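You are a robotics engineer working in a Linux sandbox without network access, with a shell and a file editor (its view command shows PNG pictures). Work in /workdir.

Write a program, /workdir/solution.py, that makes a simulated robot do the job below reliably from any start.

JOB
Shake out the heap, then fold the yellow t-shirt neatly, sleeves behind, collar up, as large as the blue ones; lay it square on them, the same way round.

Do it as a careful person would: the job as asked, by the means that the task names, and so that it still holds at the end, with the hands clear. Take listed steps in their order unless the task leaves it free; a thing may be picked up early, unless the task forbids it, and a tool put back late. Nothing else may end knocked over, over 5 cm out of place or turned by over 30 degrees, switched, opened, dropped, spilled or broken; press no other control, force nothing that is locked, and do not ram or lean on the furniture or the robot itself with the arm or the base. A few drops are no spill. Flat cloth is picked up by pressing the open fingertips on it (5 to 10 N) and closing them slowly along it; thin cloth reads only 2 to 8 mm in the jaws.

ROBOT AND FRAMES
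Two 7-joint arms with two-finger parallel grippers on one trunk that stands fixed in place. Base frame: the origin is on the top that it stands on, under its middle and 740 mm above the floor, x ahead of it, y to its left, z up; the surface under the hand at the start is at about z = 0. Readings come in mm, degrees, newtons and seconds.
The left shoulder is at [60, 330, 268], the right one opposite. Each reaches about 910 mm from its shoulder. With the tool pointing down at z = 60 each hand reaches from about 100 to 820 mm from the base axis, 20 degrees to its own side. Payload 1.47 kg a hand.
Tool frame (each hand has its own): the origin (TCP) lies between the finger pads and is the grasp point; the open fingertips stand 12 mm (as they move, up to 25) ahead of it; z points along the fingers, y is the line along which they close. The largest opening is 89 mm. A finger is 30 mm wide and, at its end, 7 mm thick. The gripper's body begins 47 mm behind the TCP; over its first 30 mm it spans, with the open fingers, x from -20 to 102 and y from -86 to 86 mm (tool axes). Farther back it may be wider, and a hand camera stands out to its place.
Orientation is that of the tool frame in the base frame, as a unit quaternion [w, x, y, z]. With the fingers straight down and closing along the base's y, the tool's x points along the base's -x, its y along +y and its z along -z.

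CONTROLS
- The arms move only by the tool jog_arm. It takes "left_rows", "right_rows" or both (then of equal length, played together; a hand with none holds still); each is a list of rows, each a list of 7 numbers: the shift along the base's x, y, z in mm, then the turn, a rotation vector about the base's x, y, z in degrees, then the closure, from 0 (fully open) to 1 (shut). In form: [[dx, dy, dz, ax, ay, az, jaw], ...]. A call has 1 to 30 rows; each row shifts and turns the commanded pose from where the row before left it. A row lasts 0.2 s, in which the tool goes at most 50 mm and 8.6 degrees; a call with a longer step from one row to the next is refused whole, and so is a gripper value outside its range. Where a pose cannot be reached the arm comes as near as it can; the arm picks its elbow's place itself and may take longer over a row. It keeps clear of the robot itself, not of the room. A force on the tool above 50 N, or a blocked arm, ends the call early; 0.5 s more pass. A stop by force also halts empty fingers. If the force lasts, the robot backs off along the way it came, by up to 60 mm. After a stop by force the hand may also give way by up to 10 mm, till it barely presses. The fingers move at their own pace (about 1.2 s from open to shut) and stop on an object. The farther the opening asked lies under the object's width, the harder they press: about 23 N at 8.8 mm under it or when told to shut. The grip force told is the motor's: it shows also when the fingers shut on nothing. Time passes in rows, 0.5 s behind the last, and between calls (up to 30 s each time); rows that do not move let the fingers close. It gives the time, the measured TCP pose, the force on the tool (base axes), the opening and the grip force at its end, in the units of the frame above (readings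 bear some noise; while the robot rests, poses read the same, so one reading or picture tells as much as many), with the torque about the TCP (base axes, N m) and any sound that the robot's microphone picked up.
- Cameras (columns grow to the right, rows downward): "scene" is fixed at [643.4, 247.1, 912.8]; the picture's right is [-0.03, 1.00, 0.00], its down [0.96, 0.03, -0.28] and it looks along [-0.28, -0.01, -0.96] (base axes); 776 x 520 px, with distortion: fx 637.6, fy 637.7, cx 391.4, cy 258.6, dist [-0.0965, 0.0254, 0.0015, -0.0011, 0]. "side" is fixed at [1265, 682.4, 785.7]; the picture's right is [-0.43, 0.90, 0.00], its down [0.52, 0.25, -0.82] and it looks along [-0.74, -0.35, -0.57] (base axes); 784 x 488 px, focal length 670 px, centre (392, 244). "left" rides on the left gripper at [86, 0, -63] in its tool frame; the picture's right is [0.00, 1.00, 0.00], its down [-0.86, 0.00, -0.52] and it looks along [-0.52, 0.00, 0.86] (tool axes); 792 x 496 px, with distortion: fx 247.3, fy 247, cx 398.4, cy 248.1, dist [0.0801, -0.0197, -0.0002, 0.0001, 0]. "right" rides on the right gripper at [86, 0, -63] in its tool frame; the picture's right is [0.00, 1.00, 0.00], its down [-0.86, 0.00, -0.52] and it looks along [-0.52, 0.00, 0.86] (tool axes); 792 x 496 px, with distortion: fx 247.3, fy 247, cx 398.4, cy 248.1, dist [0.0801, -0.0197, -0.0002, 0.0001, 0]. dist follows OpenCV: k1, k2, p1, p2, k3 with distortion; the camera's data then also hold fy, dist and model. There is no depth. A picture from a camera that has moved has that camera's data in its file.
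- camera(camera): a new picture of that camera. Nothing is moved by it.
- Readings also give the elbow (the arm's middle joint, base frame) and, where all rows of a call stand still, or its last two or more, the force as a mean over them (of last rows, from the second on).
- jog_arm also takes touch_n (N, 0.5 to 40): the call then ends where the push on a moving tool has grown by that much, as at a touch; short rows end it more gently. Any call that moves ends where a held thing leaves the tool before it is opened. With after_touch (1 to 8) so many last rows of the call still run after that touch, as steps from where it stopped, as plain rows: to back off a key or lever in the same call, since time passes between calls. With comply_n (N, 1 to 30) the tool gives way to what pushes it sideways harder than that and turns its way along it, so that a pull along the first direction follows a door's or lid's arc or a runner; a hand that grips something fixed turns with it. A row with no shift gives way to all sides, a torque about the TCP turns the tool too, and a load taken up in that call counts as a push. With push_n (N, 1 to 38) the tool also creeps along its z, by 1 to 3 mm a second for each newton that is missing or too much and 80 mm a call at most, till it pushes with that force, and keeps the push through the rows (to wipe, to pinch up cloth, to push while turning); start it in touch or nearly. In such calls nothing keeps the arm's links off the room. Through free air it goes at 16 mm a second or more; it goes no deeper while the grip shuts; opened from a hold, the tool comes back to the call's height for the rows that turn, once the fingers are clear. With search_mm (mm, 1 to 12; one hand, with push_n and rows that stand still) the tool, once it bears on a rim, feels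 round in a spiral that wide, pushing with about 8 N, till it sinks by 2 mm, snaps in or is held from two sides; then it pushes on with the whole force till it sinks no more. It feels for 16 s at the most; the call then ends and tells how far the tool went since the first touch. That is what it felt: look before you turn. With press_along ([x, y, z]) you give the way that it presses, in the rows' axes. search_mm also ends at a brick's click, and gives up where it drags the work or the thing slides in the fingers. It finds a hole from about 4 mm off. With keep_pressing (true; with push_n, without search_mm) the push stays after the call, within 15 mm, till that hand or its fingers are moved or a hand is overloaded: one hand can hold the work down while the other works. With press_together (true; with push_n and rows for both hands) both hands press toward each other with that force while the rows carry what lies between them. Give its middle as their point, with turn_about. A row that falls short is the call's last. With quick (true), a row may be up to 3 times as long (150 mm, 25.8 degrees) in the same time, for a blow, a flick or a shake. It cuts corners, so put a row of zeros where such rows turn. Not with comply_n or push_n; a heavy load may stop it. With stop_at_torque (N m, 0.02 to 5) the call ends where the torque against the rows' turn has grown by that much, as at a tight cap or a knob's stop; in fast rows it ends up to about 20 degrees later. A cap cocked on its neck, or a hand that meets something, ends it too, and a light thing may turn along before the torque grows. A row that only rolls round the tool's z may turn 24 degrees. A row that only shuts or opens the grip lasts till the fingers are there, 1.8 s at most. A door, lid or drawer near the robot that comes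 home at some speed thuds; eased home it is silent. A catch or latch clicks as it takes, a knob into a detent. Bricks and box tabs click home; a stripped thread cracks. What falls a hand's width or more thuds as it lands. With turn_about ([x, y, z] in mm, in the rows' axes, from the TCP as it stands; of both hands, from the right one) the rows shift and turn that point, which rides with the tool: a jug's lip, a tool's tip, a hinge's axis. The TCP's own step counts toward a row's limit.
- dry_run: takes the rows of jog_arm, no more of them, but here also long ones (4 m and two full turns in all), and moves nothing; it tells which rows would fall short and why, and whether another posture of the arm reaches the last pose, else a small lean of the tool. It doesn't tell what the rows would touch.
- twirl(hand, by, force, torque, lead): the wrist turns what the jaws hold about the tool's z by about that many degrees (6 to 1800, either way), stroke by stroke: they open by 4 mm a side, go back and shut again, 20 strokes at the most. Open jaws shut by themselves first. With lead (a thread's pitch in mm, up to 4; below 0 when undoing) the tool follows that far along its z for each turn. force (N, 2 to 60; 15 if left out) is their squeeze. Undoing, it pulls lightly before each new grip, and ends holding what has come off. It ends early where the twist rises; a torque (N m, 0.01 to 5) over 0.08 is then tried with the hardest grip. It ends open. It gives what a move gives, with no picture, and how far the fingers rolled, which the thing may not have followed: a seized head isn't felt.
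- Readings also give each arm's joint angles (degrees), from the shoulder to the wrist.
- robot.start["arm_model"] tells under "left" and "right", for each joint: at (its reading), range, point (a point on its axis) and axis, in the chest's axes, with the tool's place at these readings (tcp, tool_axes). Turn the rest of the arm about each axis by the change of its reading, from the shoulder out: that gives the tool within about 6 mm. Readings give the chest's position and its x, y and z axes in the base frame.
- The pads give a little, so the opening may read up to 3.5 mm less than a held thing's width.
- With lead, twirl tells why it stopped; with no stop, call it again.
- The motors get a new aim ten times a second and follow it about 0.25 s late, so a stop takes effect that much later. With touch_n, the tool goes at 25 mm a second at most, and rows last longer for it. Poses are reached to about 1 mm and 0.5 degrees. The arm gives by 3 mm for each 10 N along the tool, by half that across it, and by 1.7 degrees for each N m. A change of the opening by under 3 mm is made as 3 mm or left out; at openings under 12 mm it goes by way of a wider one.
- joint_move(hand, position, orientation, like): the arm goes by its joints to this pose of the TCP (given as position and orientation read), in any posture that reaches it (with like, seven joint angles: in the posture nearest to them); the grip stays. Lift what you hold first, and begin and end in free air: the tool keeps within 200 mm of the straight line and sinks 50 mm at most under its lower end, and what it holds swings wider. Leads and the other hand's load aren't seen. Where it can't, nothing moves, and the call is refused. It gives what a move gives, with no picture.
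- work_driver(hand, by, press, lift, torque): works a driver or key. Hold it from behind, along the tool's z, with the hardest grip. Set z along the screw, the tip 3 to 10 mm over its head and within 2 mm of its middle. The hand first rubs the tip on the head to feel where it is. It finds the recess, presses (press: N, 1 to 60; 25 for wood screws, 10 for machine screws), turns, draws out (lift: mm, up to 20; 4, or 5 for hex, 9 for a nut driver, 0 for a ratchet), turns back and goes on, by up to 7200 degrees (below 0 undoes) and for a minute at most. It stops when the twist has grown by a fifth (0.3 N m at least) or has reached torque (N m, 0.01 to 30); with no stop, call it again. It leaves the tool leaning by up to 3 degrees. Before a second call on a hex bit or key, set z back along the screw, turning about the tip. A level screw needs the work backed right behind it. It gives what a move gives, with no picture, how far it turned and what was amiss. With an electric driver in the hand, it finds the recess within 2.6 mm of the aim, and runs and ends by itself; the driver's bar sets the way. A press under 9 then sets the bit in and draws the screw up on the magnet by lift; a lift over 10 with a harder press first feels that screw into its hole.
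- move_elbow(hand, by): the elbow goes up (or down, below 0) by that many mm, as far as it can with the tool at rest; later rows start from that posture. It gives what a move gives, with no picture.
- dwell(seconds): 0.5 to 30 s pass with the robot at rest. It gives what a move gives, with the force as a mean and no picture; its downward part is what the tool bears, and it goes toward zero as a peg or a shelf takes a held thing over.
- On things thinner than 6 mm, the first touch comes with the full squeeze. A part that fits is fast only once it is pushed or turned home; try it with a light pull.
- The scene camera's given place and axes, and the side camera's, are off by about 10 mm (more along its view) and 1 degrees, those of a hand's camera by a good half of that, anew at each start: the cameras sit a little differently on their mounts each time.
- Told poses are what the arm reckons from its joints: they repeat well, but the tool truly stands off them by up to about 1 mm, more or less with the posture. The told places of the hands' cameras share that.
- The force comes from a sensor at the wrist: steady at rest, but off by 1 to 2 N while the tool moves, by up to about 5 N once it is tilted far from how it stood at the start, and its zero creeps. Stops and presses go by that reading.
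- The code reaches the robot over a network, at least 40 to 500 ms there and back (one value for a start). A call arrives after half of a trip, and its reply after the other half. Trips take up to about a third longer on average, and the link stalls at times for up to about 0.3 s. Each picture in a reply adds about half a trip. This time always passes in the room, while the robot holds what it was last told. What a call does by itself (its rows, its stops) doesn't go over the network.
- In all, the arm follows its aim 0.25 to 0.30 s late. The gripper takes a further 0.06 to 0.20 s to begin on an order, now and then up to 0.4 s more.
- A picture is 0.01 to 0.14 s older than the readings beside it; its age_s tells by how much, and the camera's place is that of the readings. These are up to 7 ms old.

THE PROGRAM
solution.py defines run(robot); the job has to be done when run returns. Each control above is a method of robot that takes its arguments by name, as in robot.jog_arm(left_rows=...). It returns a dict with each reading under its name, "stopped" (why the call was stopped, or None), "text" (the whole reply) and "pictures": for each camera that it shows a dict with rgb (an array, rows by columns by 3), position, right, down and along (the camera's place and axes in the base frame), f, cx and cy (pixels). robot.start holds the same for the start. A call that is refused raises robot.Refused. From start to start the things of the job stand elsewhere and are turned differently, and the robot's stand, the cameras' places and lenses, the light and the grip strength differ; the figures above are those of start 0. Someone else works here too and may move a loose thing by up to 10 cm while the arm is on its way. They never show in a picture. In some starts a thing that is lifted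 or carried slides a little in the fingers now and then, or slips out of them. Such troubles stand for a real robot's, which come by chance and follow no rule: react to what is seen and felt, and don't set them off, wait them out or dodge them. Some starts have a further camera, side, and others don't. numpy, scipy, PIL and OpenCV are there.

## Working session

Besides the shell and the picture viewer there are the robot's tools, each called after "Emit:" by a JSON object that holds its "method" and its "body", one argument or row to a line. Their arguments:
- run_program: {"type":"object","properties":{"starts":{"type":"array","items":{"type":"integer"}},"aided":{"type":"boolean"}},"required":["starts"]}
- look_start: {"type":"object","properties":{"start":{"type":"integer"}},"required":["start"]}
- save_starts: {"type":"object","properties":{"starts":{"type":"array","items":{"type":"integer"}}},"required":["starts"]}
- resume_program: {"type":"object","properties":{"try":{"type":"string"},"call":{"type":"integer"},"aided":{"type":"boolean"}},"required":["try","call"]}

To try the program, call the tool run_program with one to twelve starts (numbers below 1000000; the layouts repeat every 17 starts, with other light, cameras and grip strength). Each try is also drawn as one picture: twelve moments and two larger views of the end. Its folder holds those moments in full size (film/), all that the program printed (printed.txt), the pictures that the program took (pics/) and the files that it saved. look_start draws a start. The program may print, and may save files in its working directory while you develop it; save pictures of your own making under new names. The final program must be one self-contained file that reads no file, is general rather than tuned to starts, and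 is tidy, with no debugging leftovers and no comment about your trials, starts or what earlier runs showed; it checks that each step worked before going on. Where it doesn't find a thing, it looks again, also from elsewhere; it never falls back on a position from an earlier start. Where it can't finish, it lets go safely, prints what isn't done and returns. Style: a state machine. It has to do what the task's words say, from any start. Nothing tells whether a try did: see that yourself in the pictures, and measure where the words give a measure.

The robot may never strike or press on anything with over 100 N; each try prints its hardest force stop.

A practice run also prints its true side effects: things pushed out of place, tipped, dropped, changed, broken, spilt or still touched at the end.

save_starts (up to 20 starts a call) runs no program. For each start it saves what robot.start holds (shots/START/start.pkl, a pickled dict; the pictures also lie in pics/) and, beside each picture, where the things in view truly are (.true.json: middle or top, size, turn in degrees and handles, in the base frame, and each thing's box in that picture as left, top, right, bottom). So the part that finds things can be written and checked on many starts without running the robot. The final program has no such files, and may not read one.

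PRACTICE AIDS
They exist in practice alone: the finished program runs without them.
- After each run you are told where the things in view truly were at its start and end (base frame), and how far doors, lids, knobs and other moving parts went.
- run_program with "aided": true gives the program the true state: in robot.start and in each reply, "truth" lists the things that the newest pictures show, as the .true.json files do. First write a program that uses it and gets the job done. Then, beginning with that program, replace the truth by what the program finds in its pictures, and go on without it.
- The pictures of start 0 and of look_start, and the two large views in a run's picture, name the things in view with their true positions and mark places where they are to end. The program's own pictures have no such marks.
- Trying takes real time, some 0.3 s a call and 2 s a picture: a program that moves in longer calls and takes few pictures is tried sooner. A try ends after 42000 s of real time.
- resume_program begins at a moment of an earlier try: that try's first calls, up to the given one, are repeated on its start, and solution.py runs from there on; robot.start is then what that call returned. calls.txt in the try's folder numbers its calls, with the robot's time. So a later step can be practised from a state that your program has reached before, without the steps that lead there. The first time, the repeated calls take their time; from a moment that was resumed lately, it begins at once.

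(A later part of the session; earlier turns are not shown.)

View /tmp/m.jpg

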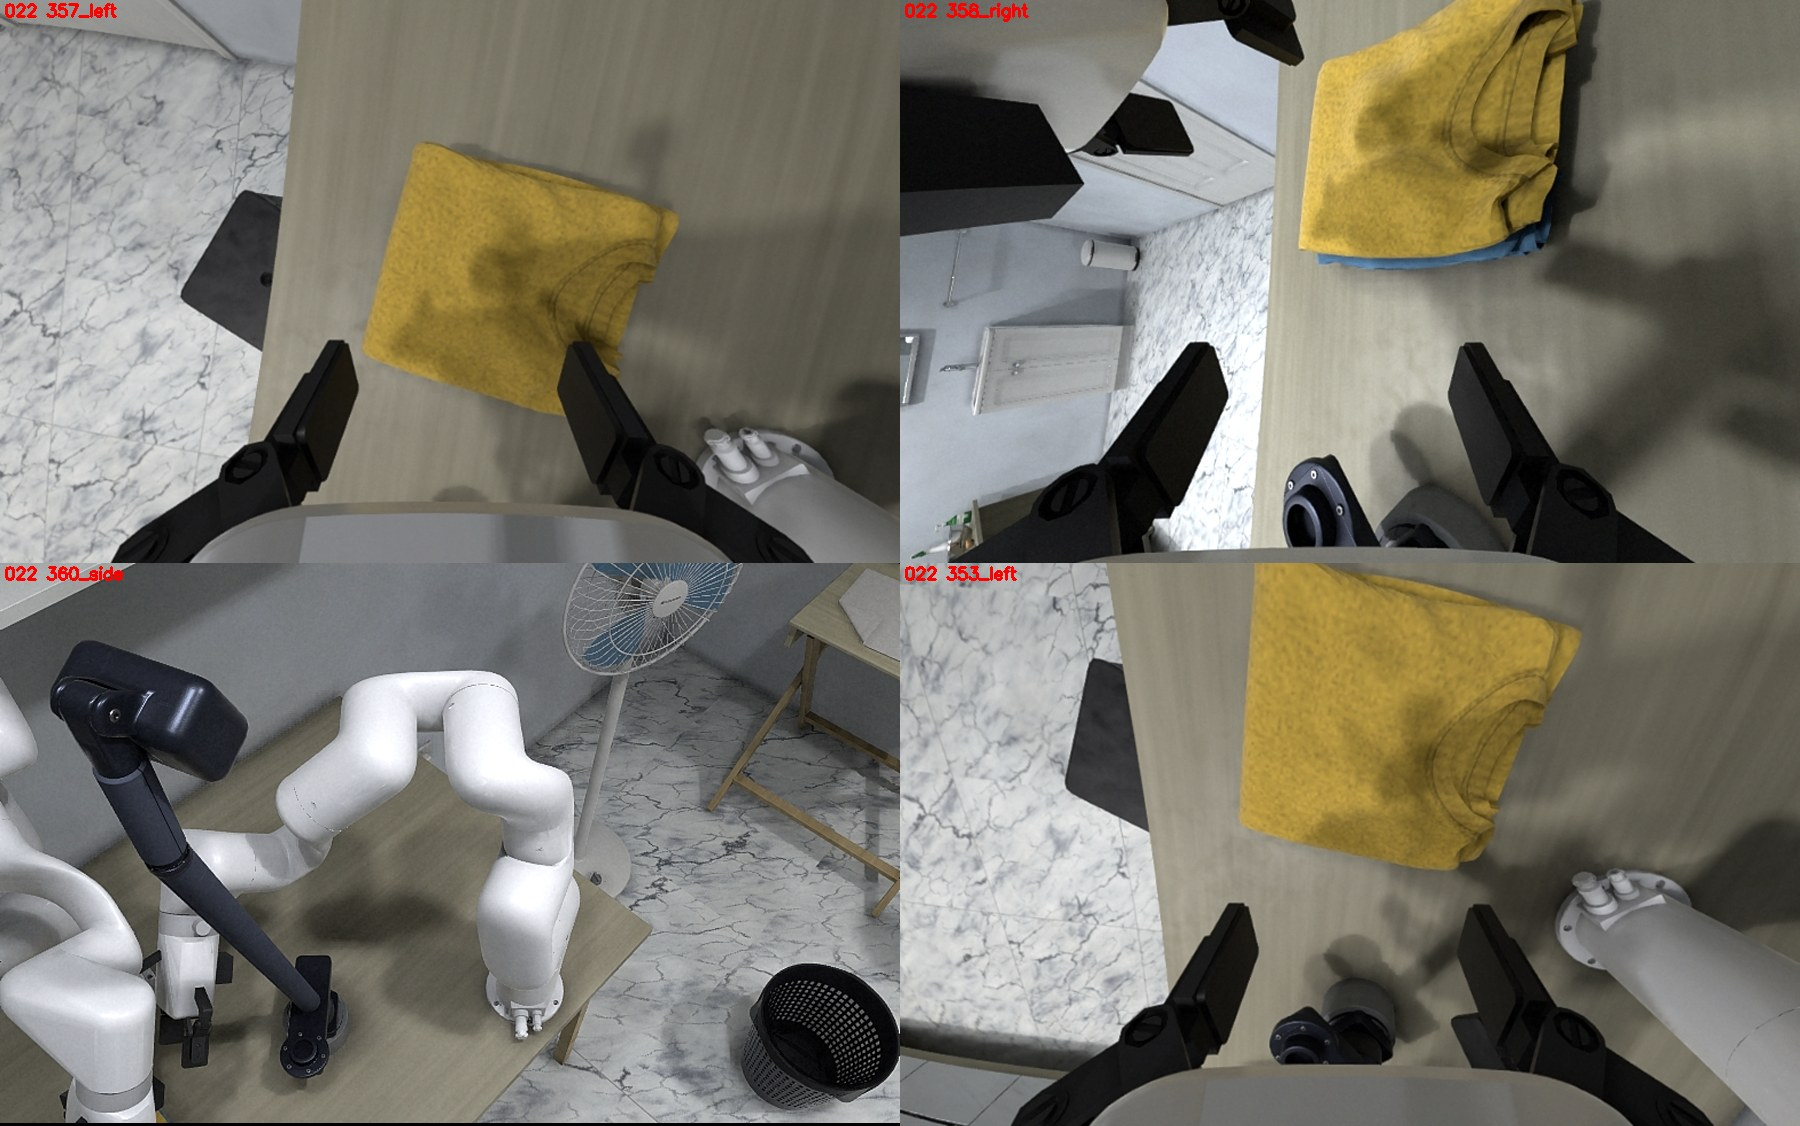

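```bash
cd /workdir; export OPENBLAS_NUM_THREADS=1; cat dev/lib.py | head -60; cat src/c_body.py src/e_moves.py
```

```text
import glob,pickle,json,sys,time
exec(compile(''.join(open(f).read() for f in sorted(glob.glob('/workdir/src/[a-z]_*.py'))),'/tmp/all_src.py','exec'))
open('/tmp/all_src.py','w').write(''.join(open(f).read() for f in sorted(glob.glob('/workdir/src/[a-z]_*.py'))))
np.set_printoptions(precision=1,suppress=True,linewidth=160)
ROOMS={**{i:(45,1032,430) for i in(0,1,8,11)},**{i:(-45,530,545) for i in(3,4,5,12,13,16)},**{i:(-45,622,545) for i in(2,6,7,10)},9:(-45,718,555),14:(135,290,425),15:(45,430,418)}
def start(i): return pickle.load(open(f'/workdir/shots/{i}/start.pkl','rb'))
def arms_of(s): return {h:Arm(s['arm_model'][h],np.array(s['chest position']),h=='left') for h in HANDS}
def loadview(f):
    p=json.load(open(f.replace('.png','.json'))); p['rgb']=cv2.imread(f)[...,::-1].copy(); return View(p)
def recs(f):
    with open(f,'rb') as fh:
        while True:
            try: yield pickle.load(fh)
            except EOFError: return


# ---------------------------------------------------------------- the controls

WIDEST = 89.0
CAMERA_PLACE = np.array([86.0, 0.0, -63.0 - TIP])
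CAMERA_AXES = np.array([[0, 1, 0], [-0.857, 0, -0.515], [-0.515, 0, 0.857]])
# The outline of an open finger as its hand's camera sees it, from the middle of its pad.
FINGER_OUTLINE = np.array([(-14.8, 0.4, -18), (-14.8, 0.4, 12), (14.8, 0.4, 12), (14.8, 8.3, 12), (14.8, 8.5, -4)])


def camera_shift(view, opening):
    """How far a hand's camera sits off its told place, in its own axes, by where the dark fingers show."""
    corners = FINGER_OUTLINE + [0, opening / 2, -TIP]
    points = np.concatenate([np.linspace(a, b, 8)[1:-1] for a, b in zip(corners, corners[1:])])
    along = np.repeat(np.diff(corners, axis=0), 6, 0)
    local = (np.r_[points, points * [1, -1, 1]] - CAMERA_PLACE) @ CAMERA_AXES.T
    outward = unit(np.cross(np.r_[along, -along * [1, -1, 1]] @ CAMERA_AXES.T, local))
    shade, shift = np.log(view.rgb.mean(2, dtype=np.float32) + 10), np.zeros(3)
    for step, reach in ((2.5, 2.5), (0.8, 1.0), (0.25, 0.6)):
        shifts = shift + step * np.array(list(itertools.product(range(-7, 8), repeat=3)))
        smooth = cv2.GaussianBlur(shade, (0, 0), reach)
        beside, on = (cv2.remap(smooth, view.pixels(local - shifts[:, None] + d * outward), None, cv2.INTER_LINEAR)
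                      for d in (reach, -reach))
        contrast = np.tanh(beside - on).mean(1)
        shift = shifts[contrast.argmax()]
    return shift * (contrast.max() > 0.3)


def each(value, hand):
    return value[hand] if isinstance(value, dict) else value


class Body:
    """The robot's controls with its newest readings."""

    def __init__(self, robot):
        self.robot, self.now = robot, robot.start
        chest = np.array(robot.start["chest position"], float)
        self.arms = {hand: Arm(robot.start["arm_model"][hand], chest, hand == "left") for hand in HANDS}
        self.opening = {hand: WIDEST for hand in HANDS}
        self.camera_shifts = {hand: camera_shift(View(robot.start["pictures"][hand]), robot.start[hand + "_width"])
                              for hand in HANDS}

    def call(self, control, **arguments):
        self.now = getattr(self.robot, control)(**arguments)
        return self.now

    def look(self, camera):
        view = View(self.robot.camera(camera=camera)["pictures"][camera])
        view.position += self.camera_shifts.get(camera, np.zeros(3)) @ view.axes
        return view

    def pose(self, hand):
        w, x, y, z = self.now[hand + "_orientation"]
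        frame = Rotation.from_quat([x, y, z, w]).as_matrix()
        return self.now[hand + "_position"] + TIP * frame[:, 2], frame

    def posture(self, hand):
        return np.radians(self.now[hand + "_joint angles"])

    def spheres(self, hand):
        return self.arms[hand].spheres(self.posture(hand)[None])[0]

    def width(self, hand):
        return self.now[hand + "_width"]

    def swing(self, hand, goal, splits=3):
        """Go straight by the joints to a posture, in pieces that keep the tool near a straight line."""
        start = self.posture(hand)
        if np.abs(goal - start).max() < 0.02:
            return
        steps = np.linspace(0, 1, 13)[:, None]
        path, frames = self.arms[hand].pose(start + steps * (goal - start))
        direct = (segment_distance(path, path[0], path[-1]).max() < 150
                  and path[:, 2].min() > min(path[0, 2], path[-1, 2]) - 35)
        if (direct or not splits) and self.arms[hand].plain(goal[None])[0]:
            x, y, z, w = Rotation.from_matrix(frames[-1]).as_quat()
            with contextlib.suppress(self.robot.Refused):
                reply = self.call("joint_move", hand=hand, position=(path[-1] - TIP * frames[-1, :, 2]).tolist(),
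                                  orientation=[float(w), float(x), float(y), float(z)],
                                  like=np.degrees(goal).tolist())
                if reply["stopped"]:
                    raise Trouble(f"the {hand} arm was stopped: {reply['stopped']}")
                return
        if not splits:
            Rows(self, [hand]).to({hand: (path[-1], frames[-1])}).play()
            return
        self.swing(hand, (start + goal) / 2, splits - 1)
        if np.abs(self.posture(hand) - (start + goal) / 2).max() < 0.2:
            self.swing(hand, goal, splits - 1)


class Rows:
    """Rows for one hand or both, built from poses and then played."""

    def __init__(self, body, hands):
        self.body = body
        self.poses = {hand: body.pose(hand) for hand in hands}
        self.opening = {hand: body.opening[hand] for hand in hands}
        self.rows = {hand: [] for hand in hands}

    def to(self, poses, speed=240.0, opening=None, least=1):
        """Go to the poses at a speed in mm/s, the jaws going evenly to an opening, or each to its own."""
        shifts = {hand: place - self.poses[hand][0] - TIP * (frame - self.poses[hand][1])[:, 2]
                  for hand, (place, frame) in poses.items()}
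        turns = {hand: np.degrees(turn_between(self.poses[hand][1], poses[hand][1])) for hand in poses}
        count = max(least, *(int(np.ceil(max(norm(shifts[hand]) * 5 / speed, norm(turns[hand]) / max(8.2, speed / 30))))
                             for hand in poses))
        for hand in poses:
            goal = self.opening[hand] if opening is None else each(opening, hand)
            for gap in np.linspace(self.opening[hand], goal, count + 1)[1:]:
                self.rows[hand].append(np.r_[shifts[hand] / count, turns[hand] / count, 1 - gap / WIDEST])
            self.poses[hand], self.opening[hand] = poses[hand], goal
        return self

    def by(self, shift, speed=240.0, opening=None, least=1):
        """Shift all hands alike, or each by its own shift."""
        return self.to({hand: (place + each(shift, hand), frame) for hand, (place, frame) in self.poses.items()},
                       speed, opening, least)

    def along(self, course, stages, speeds):
        for stage, speed in zip(stages, np.broadcast_to(speeds, len(stages))):
            self.to(course.poses(stage), speed)
        return self

    def rest(self, count):
        return self.by(np.zeros(3), least=count)

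    def shortfall(self):
        """By how many mm the robot foresees that the rows would fall short."""
        with contextlib.suppress(self.body.robot.Refused):
            reply = self.body.robot.dry_run(**{hand + "_rows": np.array(rows).tolist() for hand, rows in self.rows.items()})
            return max(map(float, re.findall(r"short by ([\d.]+) mm", reply["text"])), default=0)
        return 0

    def play(self, **options):
        rows = {hand: np.array(rows) for hand, rows in self.rows.items()}
        aims = {hand: np.array(self.body.now[hand + "_position"]) for hand in rows}
        for first in range(0, len(next(iter(rows.values()))), 30):
            part = {hand: rows[hand][first:first + 30] for hand in rows}
            if any(norm(r[:, :3]).max() > 49.9 or norm(r[:, 3:6]).max() > 8.5 for r in part.values()):
                options["quick"] = True
            reply = self.body.call("jog_arm", **{hand + "_rows": part[hand].tolist() for hand in part}, **options)
            for hand in part:
                reached = part[hand][-1, 6] == part[hand][0, 6] or not reply["stopped"]
                self.body.opening[hand] = (1 - part[hand][-1, 6]) * WIDEST if reached else self.body.width(hand)
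            if "left the tool" in (reply["stopped"] or ""):
                raise Slip("the cloth has slipped out of a hand")
            if reply["stopped"] and "touch_n" not in options:
                raise Trouble(f"the move was stopped: {reply['stopped']}")
            if reply["stopped"]:
                return
            for hand in part:
                aims[hand] = aims[hand] + part[hand][:, :3].sum(0)
                if "push_n" not in options and norm(reply[hand + "_position"] - aims[hand]) > 45:
                    raise Trouble(f"the {hand} hand did not get where it was sent")


# ---------------------------------------------------------------- moving the hands

PINCH_FORCE, TAUT = 5.0, 3.0
GIVE = 12.0                 # the hands come this much nearer again once the cloth is taut
HANDLING = 12.0             # the cost of having to take the shirt once more
DEPTH = 11.0                # how far inside an edge the middle of the jaws is set
HOVER = 105.0
STEEPEST = 54.0             # the most that the tool may lean in a pinch


class Reach:
    """A coarse table of how hard it is for a hand to be at a place, with its best lean."""
    LEVELS = np.array([5, 140, 280, 420, 560, 700])
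    LINE = np.arange(-960, 961, 40.0)

    def __init__(self, planner, hand):
        arm = planner.arms[hand]
        self.base = arm.base
        cells = np.stack(np.meshgrid(self.LINE, self.LINE, self.LEVELS, indexing="ij"), -1)
        near = (norm(cells[..., :2]) < 960) & (planner.room.on_table(cells + arm.base) > -330)
        away = cells[near]
        costs = np.full(len(away), 40.0)
        for extra, swivel in ((0, 0), (25, 0), (-25, 0), (0, 0.6), (0, -0.6), (0, 1.1), (0, -1.1)):
            hard = (costs > 2) & (norm(away) < (850 if swivel else 1200))
            low, around = away[hard, 2] < 100, bearing(away[hard])
            lean = np.minimum(easy_lean(away[hard]) + extra, np.where(low, STEEPEST, 90))
            q, miss = arm.postures(away[hard] + arm.base, tool_down(around, lean, around), swivel)
            strain = planner.strain(hand, q, miss, planner.columns[other(hand)])
            costs[hard] = np.minimum(costs[hard], strain + (lean / np.where(low, 25, 70)) ** 2 + 2 * swivel ** 2)
        self.costs = np.full(near.shape, 40.0)
        self.costs[near] = np.minimum(costs + (np.maximum(240 - norm(away[:, :2]), 0) / 55) ** 2, 40)

    def cost(self, points):
        x, y, z = np.moveaxis(points - self.base, -1, 0)
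        index = [(x - self.LINE[0]) / 40, (y - self.LINE[0]) / 40, np.interp(z, self.LEVELS, range(len(self.LEVELS)))]
        return ndi.map_coordinates(self.costs, np.reshape(index, (3, -1)), order=1, mode="nearest").reshape(x.shape)

    def path_cost(self, paths):
        """The worst cost along paths (..., stages, 3); the arm cannot sweep through the pole."""
        away = paths - self.base
        beside, beyond = away @ np.cross(UP, -self.base) > 0, away @ unit(-self.base) > norm(self.base) - 40
        swept = (beside[..., 1:] != beside[..., :-1]) & (beyond[..., 1:] | beyond[..., :-1])
        return self.cost(paths).max(-1) + 40 * swept.any(-1)

    def bones(self, points):
        """Roughly where the arm is, from the upper arm to the gripper, with its hand at these points."""
        away, shoulder = points - self.base, self.base + 268 * UP
        lean = np.radians(easy_lean(away))[..., None]
        back = np.cos(lean) * UP - np.sin(lean) * unit(away * [1, 1, 0])
        wrist = points + 272 * back
        span = wrist - shoulder
        rise = np.sqrt(np.maximum(345 ** 2 - norm(span) ** 2 / 4, 0))[..., None]
        elbow = shoulder + 0.46 * span + rise * unit(UP - unit(span) * unit(span)[..., 2:])
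        return np.stack([(shoulder + elbow) / 2, elbow, (2 * elbow + wrist) / 3, (elbow + 2 * wrist) / 3, wrist,
                         points + 170 * back, points + 70 * back], -2)


class Grip:
    """A grasp of an edge with all its layers: one finger stands on the cloth and stays there,
    the other is set down beside the cloth and sweeps the edge against the first."""

    def __init__(self, edge, outward, depth=DEPTH, play=15.0):
        self.outward, self.opening, self.play = unit(at_height(outward, 0)), 2 * depth + 12, play
        self.middle = edge - depth * self.outward
        self.held = self.middle - 0.4 * self.opening * self.outward

    def yaws(self, base):
        """The tool's yaws that close the jaws across the edge, the easier first. A tool that has to lean
        far must close across its lean instead, so that both fingers touch."""
        radial = bearing(self.held - base)
        turn = wrap(2 * (bearing(self.outward) + 90 - radial)) / 2
        allowed = np.interp(easy_lean(self.middle - base), [3, 15, 35], [90, 45, 12])
        if allowed < 90:
            return [radial + np.clip(turn, -allowed, allowed)]
        return [radial + turn, radial + turn - np.copysign(180, turn)]

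    def keys(self, yaw, base):
        pitch = min(22 + easy_lean(self.middle - base), STEEPEST)
        lean = -6 * (self.outward @ heading(yaw + 90)) * heading(yaw + 90)
        return [Key(self.middle + UP * HOVER, yaw, (12, pitch + 10, self.play + 10), lean),
                Key(self.middle, yaw, (0, pitch, self.play), lean)]


def lean_apart(keys):
    """Where two hands come close, point their fingers toward each other so that the wrists have room."""
    for rank, pair in enumerate(zip(*keys.values()) if len(keys) == 2 else ()):
        for key, partner in (pair, pair[::-1]):
            toward = (partner.position - key.position) * [1, 1, 0]
            lean = np.clip((230 - norm(toward)) / 5, 0, 18) * unit(toward)
            key.lean = key.lean + ((lean @ heading(key.yaw)) * heading(key.yaw) if rank == 1 else lean)
    return keys


Lookout = collections.namedtuple("Lookout", "cost hand posture eye seen")


class Handler:
    """Moves the hands about, looks with them, pinches cloth and lets it go."""

    def __init__(self, body, room):
        self.body, self.room = body, room
        self.planner = Planner(body.arms, room)
        self.rng = self.planner.rng
        self.reach = {hand: Reach(self.planner, hand) for hand in HANDS}
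        self.bases = {hand: arm.base for hand, arm in body.arms.items()}

    def free(self, points, over_edge=0.0, over_pile=0.0):
        """How far the points lie from the walls and the robot's feet, and from the table's edges and the pile,
        which they may overlap by so much."""
        gaps = [norm(points[..., :2] - post[:2]) - post[2] - 12 for post in self.planner.posts[:3]]
        return np.minimum.reduce(gaps + [self.room.from_walls(points), self.room.on_table(points) + over_edge,
< truncated lines 285-326 >
...   if route is None:
                    break
                steps += [(hand, posture) for posture in route]
                stands[hand] = goal
            else:
                return steps
        raise Trouble("there is no free way for the arms")

    def travel(self, goals):
        """Bring empty hands to these postures, planning anew where an arm comes out otherwise than asked."""
        goals = {**{hand: self.body.posture(hand) for hand in HANDS}, **goals}
        for _ in range(4):
            for hand, posture in self.steps(goals):
                self.body.swing(hand, posture)
                arrived = posture is goals[hand] or np.array_equal(posture, goals[hand])
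                if arrived:
                    goals[hand] = self.body.posture(hand)
                if np.abs(self.body.posture(hand) - posture).max() > 0.2:
                    break
            else:
                return
        raise Trouble("the arms do not take the postures asked")

    def resting(self, hand, count):
        """Postures in which an empty hand may wait, its present one first, and their misses."""
        arm, rng = self.body.arms[hand], self.rng
        around = rng.uniform(-150, 150, count)
        places = arm.base + heading(around) * rng.uniform(220, 500, (count, 1)) + UP * rng.uniform(180, 310, (count, 1))
        q, miss = arm.postures(places, tool_down(around + rng.uniform(-60, 60, count)), rng.normal(0, 0.3, count))
        miss += 99 * ~arm.plain(q)
        q[0], miss[0] = self.body.posture(hand), 0
        return q, miss

    def aside(self, hand, postures, carrying=True):
        """A posture for an idle hand, clear of the other arm in these postures and of what hangs from it; or None."""
        arm, now = self.body.arms[hand], self.body.posture(hand)
        q, miss = self.resting(hand, 250)
        busy = self.body.arms[other(hand)].spheres(postures)[:, 4:]
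        cloth = np.array([at_height(p, z) for p in busy[:, -1] for z in np.arange(0, p[2], 130)])
        centres = arm.spheres(q)[:, 4:]
        gap = sphere_gaps(centres, RADII[4:], busy.reshape(-1, 3), np.tile(RADII[4:], len(busy))).min(1)
        brush = sphere_gaps(centres, RADII[4:], cloth, 0).min(1) if carrying else np.inf
        strain = self.planner.strain(hand, q, miss)
        cost = strain + (np.maximum(70 - gap, 0) / 20) ** 2 + (np.maximum(150 - brush, 0) / 50) ** 2 + self.effort(now, q)
        cost[0] -= 1
        best = cost.argmin()
        return q[best] if gap[best] > 20 and strain[best] < 10 else None

    @staticmethod
    def effort(start, goals):
        """How far the postures are from the start; swinging the whole arm round counts most, above all past the pole."""
        past_pole = (goals[..., 0] + 0.7 * goals[..., 2] > 1.85) != (start[0] + 0.7 * start[2] > 1.85)
        return 0.5 * np.abs(goals - start).max(-1) + 0.8 * (goals[..., 0] - start[0]) ** 2 + 4 * past_pole

    def lookout(self, hand, points, weights, others, watcher=None, plumb=False):
        """A posture in which the hand's camera sees the most of the points, from as steeply above as can be.
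        It is not to hide them from a watcher."""
        arm, count = self.body.arms[hand], 260
        middle = np.average(points, 0, weights + 1e-6)
        size = np.clip(norm(points - middle).max(), 170, 330)
        aside = self.rng.normal(size=(count, 3)) * [130, 130, 0] + (arm.base - middle) * self.rng.uniform(0, 0.7, (count, 1)) ** 2
        eyes = middle + aside * self.rng.uniform(1 - plumb, 1, (count, 1)) ** 3
        eyes[:, 2] = size * self.rng.uniform(1.15, 1.9, count).clip(260 / size, 600 / size) + 60 * plumb
        level = tool_down(bearing(eyes - arm.base) + self.rng.uniform(-130, 130, count))
        aim = unit(middle + self.rng.normal(size=(count, 3)) * [40, 40, 0] - eyes)
        pivot = np.cross(level @ unit([-0.33, 0, 0.94]), aim)
        frames = spin(unit(pivot) * np.arcsin(norm(pivot))[:, None]) @ level
        places = eyes - frames @ CAMERA_PLACE
        q, miss = arm.postures(places, frames, self.rng.normal(0, 0.3, count))
        miss += 99 * ~arm.plain(q)
        if watcher:
            # The second arm may as well stay where it is, or step aside, if it cannot see more.
            q[:40], miss[:40] = self.resting(hand, 40)
            places[:40], frames[:40] = arm.pose(q[:40])
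            eyes = places + frames @ CAMERA_PLACE
        centres = arm.spheres(q)
        local = (points - eyes[:, None]) @ frames @ CAMERA_AXES.T
        seen = (np.abs(local[..., 0]) < 1.35 * local[..., 2]) & (np.abs(local[..., 1]) < 0.9 * local[..., 2])
        seen &= unhidden(eyes, points, own_blinds(centres, places, frames))
        seen &= unhidden(eyes, points, np.r_[POLE_SPHERES, with_radii(others, RADII + 12)])
        steep = np.abs(unit(eyes[:, None] - points)[..., 2])
        strain = self.planner.strain(hand, q, miss, others)
        cost = (strain + 100 * (strain > 5) + 0.5 * self.effort(self.body.posture(hand), q) + 30 * (places[:, 2] < 175)
                + 12 * (1 - seen * steep ** 1.5) @ weights + plumb * (norm((eyes - middle)[:, :2]) / 12 + 40 * (~seen).mean(1)))
        if watcher:
            cost += 40 * (~unhidden(np.tile(watcher.eye, (count, 1)), points, with_radii(centres, RADII + 20))).mean(1)
        best = cost.argmin()
        return Lookout(cost[best], hand, q[best], eyes[best], seen[best])

    def vantage(self, points, plumb=False):
        """The better lookout of the two hands."""
        weights = np.full(len(points), 1 / len(points))
        return min(self.lookout(hand, points, weights, self.planner.columns[other(hand)], plumb=plumb) for hand in HANDS)

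    def view(self, camera):
        """A new picture, with the spheres that may hide things in it."""
        view = self.body.look(camera)
        view.blinds = np.concatenate([POLE_SPHERES] + [
            own_blinds(self.body.spheres(hand), *self.body.pose(hand)) if hand == camera
            else with_radii(self.body.spheres(hand), RADII + 14) for hand in HANDS])
        return view

    def survey(self, points, vantage=None):
        """Views of the points from both hands and from the scene camera, the best first.
        Where one hand's vantage is given, the other hand only keeps out of its way."""
        points = points[self.rng.permutation(len(points))[:90]]
        for _ in range(5):
            first = vantage or self.vantage(points)
            weights = np.zeros(len(points)) if vantage else (6 - 5 * first.seen) / (6 - 5 * first.seen).sum()
            others = self.body.arms[first.hand].spheres(first.posture[None])[0]
            second = self.lookout(other(first.hand), points, weights, others, first)
            if second.cost < 100:
                self.travel({second.hand: second.posture, first.hand: first.posture})
                return [self.view(camera) for camera in (first.hand, second.hand, "scene")]
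        raise Trouble("the hands find no place to look from")

    # ---- pinching and carrying

    def hands_for(self, grips):
        """Ways to give one grip or two to the hands: the easier first, with its cost."""
        places = np.array([[grip.middle] for grip in grips])
        if len(grips) == 1:
            ways = [(self.reach[hand].path_cost(places[0]), {hand: grips[0]}) for hand in HANDS]
        else:
            ways = zip(self.pair_cost(places, places[::-1]), (dict(zip(HANDS, grips)), dict(zip(HANDS, grips[::-1]))))
        return sorted((way for way in ways if way[0] < 38), key=by_cost)

    def plan(self, grips, design):
        """The best course that begins with these grips, or None.
        The design gives the keys after the pinch from a hand's name and its yaw there."""
        drafts = []
        for yaws in itertools.product(*(grip.yaws(self.bases[hand]) for hand, grip in grips.items())):
            keys = {hand: grips[hand].keys(yaw, self.bases[hand]) + design(hand, yaw) for hand, yaw in zip(grips, yaws)}
            drafts.append(Course(self.planner, lean_apart(keys)).draft())
        drafts.sort(key=lambda course: course.cost)
        for done, course in enumerate(drafts[:3], 1):
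            if course.polish().strain < 3 * done:
                break
        for course in sorted(drafts, key=lambda course: course.cost):
            if course.strain < 10 and course.prove():
                course.grips = grips
                self.planner.known[len(course.play)].append(course.settled)
                return course
        return None

    def approach(self, course):
        """Bring the hands to the course's first key, and an idle one out of the way."""
        goals = {hand: postures[0] for hand, postures in course.postures.items()}
        if len(goals) == 1:
            hand, = goals
            goals = {other(hand): self.aside(other(hand), course.postures[hand]), **goals}
            if goals[other(hand)] is None:
                raise Trouble("there is no place for the idle arm")
        self.travel(goals)
        self.check_course(course, 0)
        if Rows(self.body, course.hands).along(course, range(1, course.count), 1e5).shortfall() > 12:
            raise Trouble("the robot foresees that its arms would fall short")

    def go_on(self, course, key):
        return course.go_on(key, {hand: self.body.posture(hand) for hand in course.hands})

    def check_course(self, course, key):
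        if not self.go_on(course, key):
            raise Trouble("the arms cannot go on from the postures they took")

    def pinch(self, course):
        """Come down to the course's second key, press lightly and shut the jaws."""
        grips = course.grips
        down, openings = course.poses(1), {hand: grip.opening for hand, grip in grips.items()}
        near = {hand: (place + (sag(frame, openings[hand]) - sag(frame, 8.0)) * UP, frame)
                for hand, (place, frame) in down.items()}
        above = {hand: (place + 25 * UP, frame) for hand, (place, frame) in near.items()}
        Rows(self.body, grips).to(above, 150, openings, 3).to(near, 125).play()
        inward = {hand: frame[:, 1] * (frame[:, 1] @ (grips[hand].held - grips[hand].middle)) * [1, 1, 0]
                  for hand, (_, frame) in down.items()}
        Rows(self.body, grips).rest(3).by(inward, opening=0.0).play(push_n=PINCH_FORCE, press_along=[0, 0, -1])

    def holding(self, least=1.0):
        """The hands that have at least so much cloth between shut jaws."""
        return [hand for hand in HANDS if self.body.opening[hand] < 1 and self.body.width(hand) > least]

    def carry(self, course, stages, speeds, homeward=False):
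        """Go through stages of the course. If the cloth slips from one hand, the other lays it down all the same:
        at the course's end or, if homeward, where it was taken. Arms that get stuck take it back too."""
        held = self.holding()
        try:
            Rows(self.body, course.hands).along(course, stages, speeds).play()
            if self.holding() != held:
                raise Slip("the cloth is no longer in the jaws")
        except Trouble as trouble:
            if self.holding():
                homeward = homeward or not isinstance(trouble, Slip)
                now = min(np.arange(1, max(stages) + 0.1, 0.25), key=lambda stage: sum(
                    norm(place - self.body.pose(hand)[0]) for hand, (place, _) in course.poses(stage).items()))
                rest = [now, *(range(int(now), 1, -1) if homeward else range(int(now) + 1, course.count - 2))]
                Rows(self.body, course.hands).along(course, rest, 300).play()
                self.let_go(course, *((0.8, 0) if homeward else ()))
            raise

    def stretch(self, course, key):
        """Move the hands apart to a key's span, or till the cloth is taut, and narrow the rest of the course by as much.
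        If the arms cannot go on so close together, one of them lets go."""
        wanted, rows = course.poses(key), Rows(self.body, HANDS)
        line = wanted["left"][0] - wanted["right"][0]
        ends = {hand: wanted[hand][0] + unit(line) * side * GIVE / 2 for hand, side in zip(HANDS, (1, -1))}
        rows.by({hand: ends[hand] - self.body.pose(hand)[0] for hand in HANDS}, 50).play(touch_n=TAUT)
        short = norm(line) + GIVE - norm(self.body.pose("left")[0] - self.body.pose("right")[0])
        planned, settled = dict(course.places), course.settled
        for hand in HANDS:
            course.places[hand] = planned[hand] + unit(planned[other(hand)] - planned[hand]) * short / 2
        if not self.go_on(course, key):
            Rows(self.body, [min(HANDS, key=self.body.width)]).by(0 * UP, opening=40.0).play()
            course.places, course.settled = planned, settled
            Rows(self.body, HANDS).along(course, [key], 200).play()
            self.check_course(course, key)

    def let_go(self, course, *stages):
        """Open a little, stroke the pinched cloth flat on the way to the last key but one, and leave by the last."""
        stroke, leave = (course.poses(stage) for stage in stages or (course.count - 2, course.count - 1))
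        gap = max(self.body.width(hand) for hand in course.hands) + 20
        rise = {hand: (sag(frame, gap + 6) - sag(frame, 0) + 0.5) * UP for hand, (_, frame) in stroke.items()}
        (Rows(self.body, course.hands).by(rise, opening=gap, least=2)
         .to({hand: (place + rise[hand], frame) for hand, (place, frame) in stroke.items()}, 120)
         .to(leave, 250, WIDEST).play())

    def let_go_anywhere(self):
        """After a trouble: lower what hangs from the hands, open them and rise clear of the table."""
        body = self.body
        busy = [hand for hand in HANDS if body.opening[hand] < WIDEST - 5 or body.pose(hand)[0][2] < HOVER - 15]
        if not busy:
            return
        heights = {hand: body.pose(hand)[0][2] for hand in busy}
        down = {hand: self.vertical(hand, min(HOVER - heights[hand], 0) * bool(self.holding())) + UP for hand in busy}
        Rows(body, busy).by(down).by(2 * UP, opening={hand: max(body.opening[hand], 40) for hand in busy}, least=3).play()
        up = {hand: self.vertical(hand, max(HOVER + 20 - body.pose(hand)[0][2], 0)) + UP for hand in busy}
        Rows(body, busy).by(up, 150).by(2 * UP, opening=WIDEST, least=2).play()

    def vertical(self, hand, wanted):
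        """As much of a shift straight up or down as the arm has room for."""
        arm, others, q = self.body.arms[hand], self.body.spheres(other(hand)), self.body.posture(hand)[None]
        (place, frame), reached = arm.pose(q), 0.0
        allowed = max(self.planner.strain(hand, q, np.zeros(1), others)[0] + 2, 12)
        for shift in np.linspace(0, wanted, 9)[1:]:
            q, miss = arm.follow(q, place + shift * UP, frame, 3)
            if self.planner.strain(hand, q, miss, others)[0] > allowed:
                break
            reached = shift
        return reached * UP
```

```bash
cd /workdir; export OPENBLAS_NUM_THREADS=1; cat > /tmp/blk.py <<'E'
import sys; sys.path.insert(0,'/workdir/dev')
from lib import *
R=list(recs('/workdir/runs/022_start3/log.pkl'))
print(type(R[0]), R[1].keys() if isinstance(R[1],dict) else [type(x) for x in R[1]])
s=start(3); arms=arms_of(s); room=Room(-46,523,549)
for i,r in enumerate(R):
    rep=[x for x in (r.values() if isinstance(r,dict) else r) if isinstance(x,dict) and 'left_joint angles' in x]
    if not rep: continue
    rep=rep[0]
    if 556<rep['time']<567:
        q=np.radians(rep['left_joint angles']); c=arms['left'].spheres(q[None])[0]; g=room.gaps(c)
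        k=g[4:].argmin()+4
        print(i,rep['time'],np.round(rep['left_joint angles']),'elbow',rep['left_elbow'],'gap',k,g[k].round(),c[k], 'F',rep['left_force'], (rep['stopped'] or '')[:60])
        if rep['stopped']:
            print(rep['text'][:900])
            for k in range(4,14): print(k,c[k],(c[k]@room.axes.T-[room.end,room.wall,0]),g[k].round())
E
python /tmp/blk.py; tail -12 runs/022_start3/calls.txt | cut -c1-200; grep -n -i "block" runs/022_start3/calls.txt | cut -c1-300
```

```text
<class 'tuple'> [<class 'str'>, <class 'dict'>, <class 'dict'>]
26 557.1 [ 77. -54.  72. 117.  41.  66. -42.] elbow [-39.9, 541.1, 452.9] gap 13 56.0 [-126.   485.1  543.7] F [0.4, -0.1, -0.2] 
27 560.3 [101. -58.  86. 141.  46.  74. -29.] elbow [53.9, 581.1, 428.1] gap 9 52.0 [ 55.2 589.  415.1] F [-0.3, -0.4, 0.6] 
29 563.2 [114. -52.  74. 147.  48.  72. -24.] elbow [105.8, 552.9, 459.1] gap 9 33.0 [106.8 562.8 447.9] F [-0.1, 0.0, 0.2] stopped in row 7 (left hand): the arm was blocked (upper arm
time: 563.2
left_position: [-245.1, 389.1, 112.5]
left_orientation: [0.07, -0.029, 0.996, -0.039]
left_force: [-0.1, 0.0, 0.2]
left_ft_torque: [-0.01, -0.01, -0.01]
left_width: 88.7
left_gripper_force: 0.1
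left_joint angles: [114.5, -52.0, 74.5, 146.6, 47.7, 71.7, -23.8]
left_elbow: [105.8, 552.9, 459.1]
right_position: [-98.8, 236.2, 117.0]
right_orientation: [0.091, 0.763, -0.608, -0.2]
right_force: [-0.1, -0.2, -0.1]
right_ft_torque: [0.02, 0.0, -0.01]
right_width: 88.7
right_gripper_force: 0.0
right_joint angles: [72.7, 27.1, 29.7, 109.3, 17.0, 37.9, 162.9]
right_elbow: [87.0, -155.9, 507.9]
left joints allow a turn about the tool's z of: [180.0, -220.0]
right joints allow a turn about the tool's z of: [20.0, -90.0]
the left upper arm leant on something, up to 59 N
chest position: [0.1, 0.0, 268.0]
chest axes: [[1.0, 0.0, 0.0], [0.0, 1.0, 0.0], [0.0, 0.0, 1.0]]
hardest press of base,
4 [ -8.1 361.1 268. ] [-788.4 -304.   268. ] 252.0
5 [  8.5 409.8 308. ] [-811.8 -258.2  308. ] 208.0
6 [ 45.1 453.8 351.1] [-818.1 -201.4  351.1] 149.0
7 [110.8 441.1 363.4] [-763.4 -162.9  363.4] 115.0
8 [124.2 493.8 408.6] [-791.9 -116.6  408.6] 69.0
9 [106.8 562.8 447.9] [-853.7  -81.2  447.9] 33.0
10 [106.7 533.6 482.1] [-832.7 -101.6  482.1] 54.0
11 [105.8 501.6 520.6] [-810.3 -124.5  520.6] 76.0
12 [ 42.  499.9 518.9] [-853.5 -171.5  518.9] 81.0
13 [-18.  516.3 506.4] [-906.9 -203.3  506.4] 94.0
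30 564.7 [115. -52.  74. 146.  47.  72. -24.] elbow [106.9, 552.9, 459.1] gap 9 32.0 [108.2 562.9 447.5] F [-0.1, -0.2, 0.0] 
31 566.1 [117. -53.  67. 144.  43.  78. -23.] elbow [116.9, 549.9, 460.0] gap 9 29.0 [116.  559.7 449.3] F [0.0, -0.2, 0.1] 
303 577.8 s camera
304 579.5 s joint_move
305 583.3 s joint_move
306 583.4 s camera
307 583.6 s camera
308 583.8 s camera
309 586.0 s joint_move
310 586.1 s camera
311 586.3 s camera
312 586.5 s camera
313 587.6 s camera
314 587.8 s camera
```

```bash
cd /workdir; export OPENBLAS_NUM_THREADS=1; cat > /tmp/blk2.py <<'E'
import sys; sys.path.insert(0,'/workdir/dev')
from lib import *
R=list(recs('/workdir/runs/022_start3/log.pkl'))
print(R[29][2]['text'][800:])
print(np.round(R[29][1]['left_rows'],1))
E
python /tmp/blk2.py; python dev/z.py 2 900 022_start3/pics/333_side.png 022_start3/pics/337_side.png 022_start3/pics/329_left.png 022_start3/pics/343_scene.png; grep -h "leant" -r runs/0[01]*/printed.txt | head
```

```text
, 0.0, 268.0]
chest axes: [[1.0, 0.0, 0.0], [0.0, 1.0, 0.0], [0.0, 0.0, 1.0]]
hardest press of base, trunk or arm so far: 55 N
stops so far: 1
stopped in row 7 (left hand): the arm was blocked (upper arm on something outside); the commanded pose is now the measured one
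[[ 0.   0.   0.9  0.   0.   0.   0.9]
 [ 0.   0.   0.9  0.   0.   0.   0.7]
 [ 3.2 21.   0.8  3.9  4.2  0.9  0.7]
 [ 3.2 21.   0.8  3.9  4.2  0.9  0.7]
 [-0.8  0.3 34.1 -0.8 -1.9  0.4  0.5]
 [-0.8  0.3 34.1 -0.8 -1.9  0.4  0.2]
 [-0.8  0.3 34.1 -0.8 -1.9  0.4  0. ]]
```

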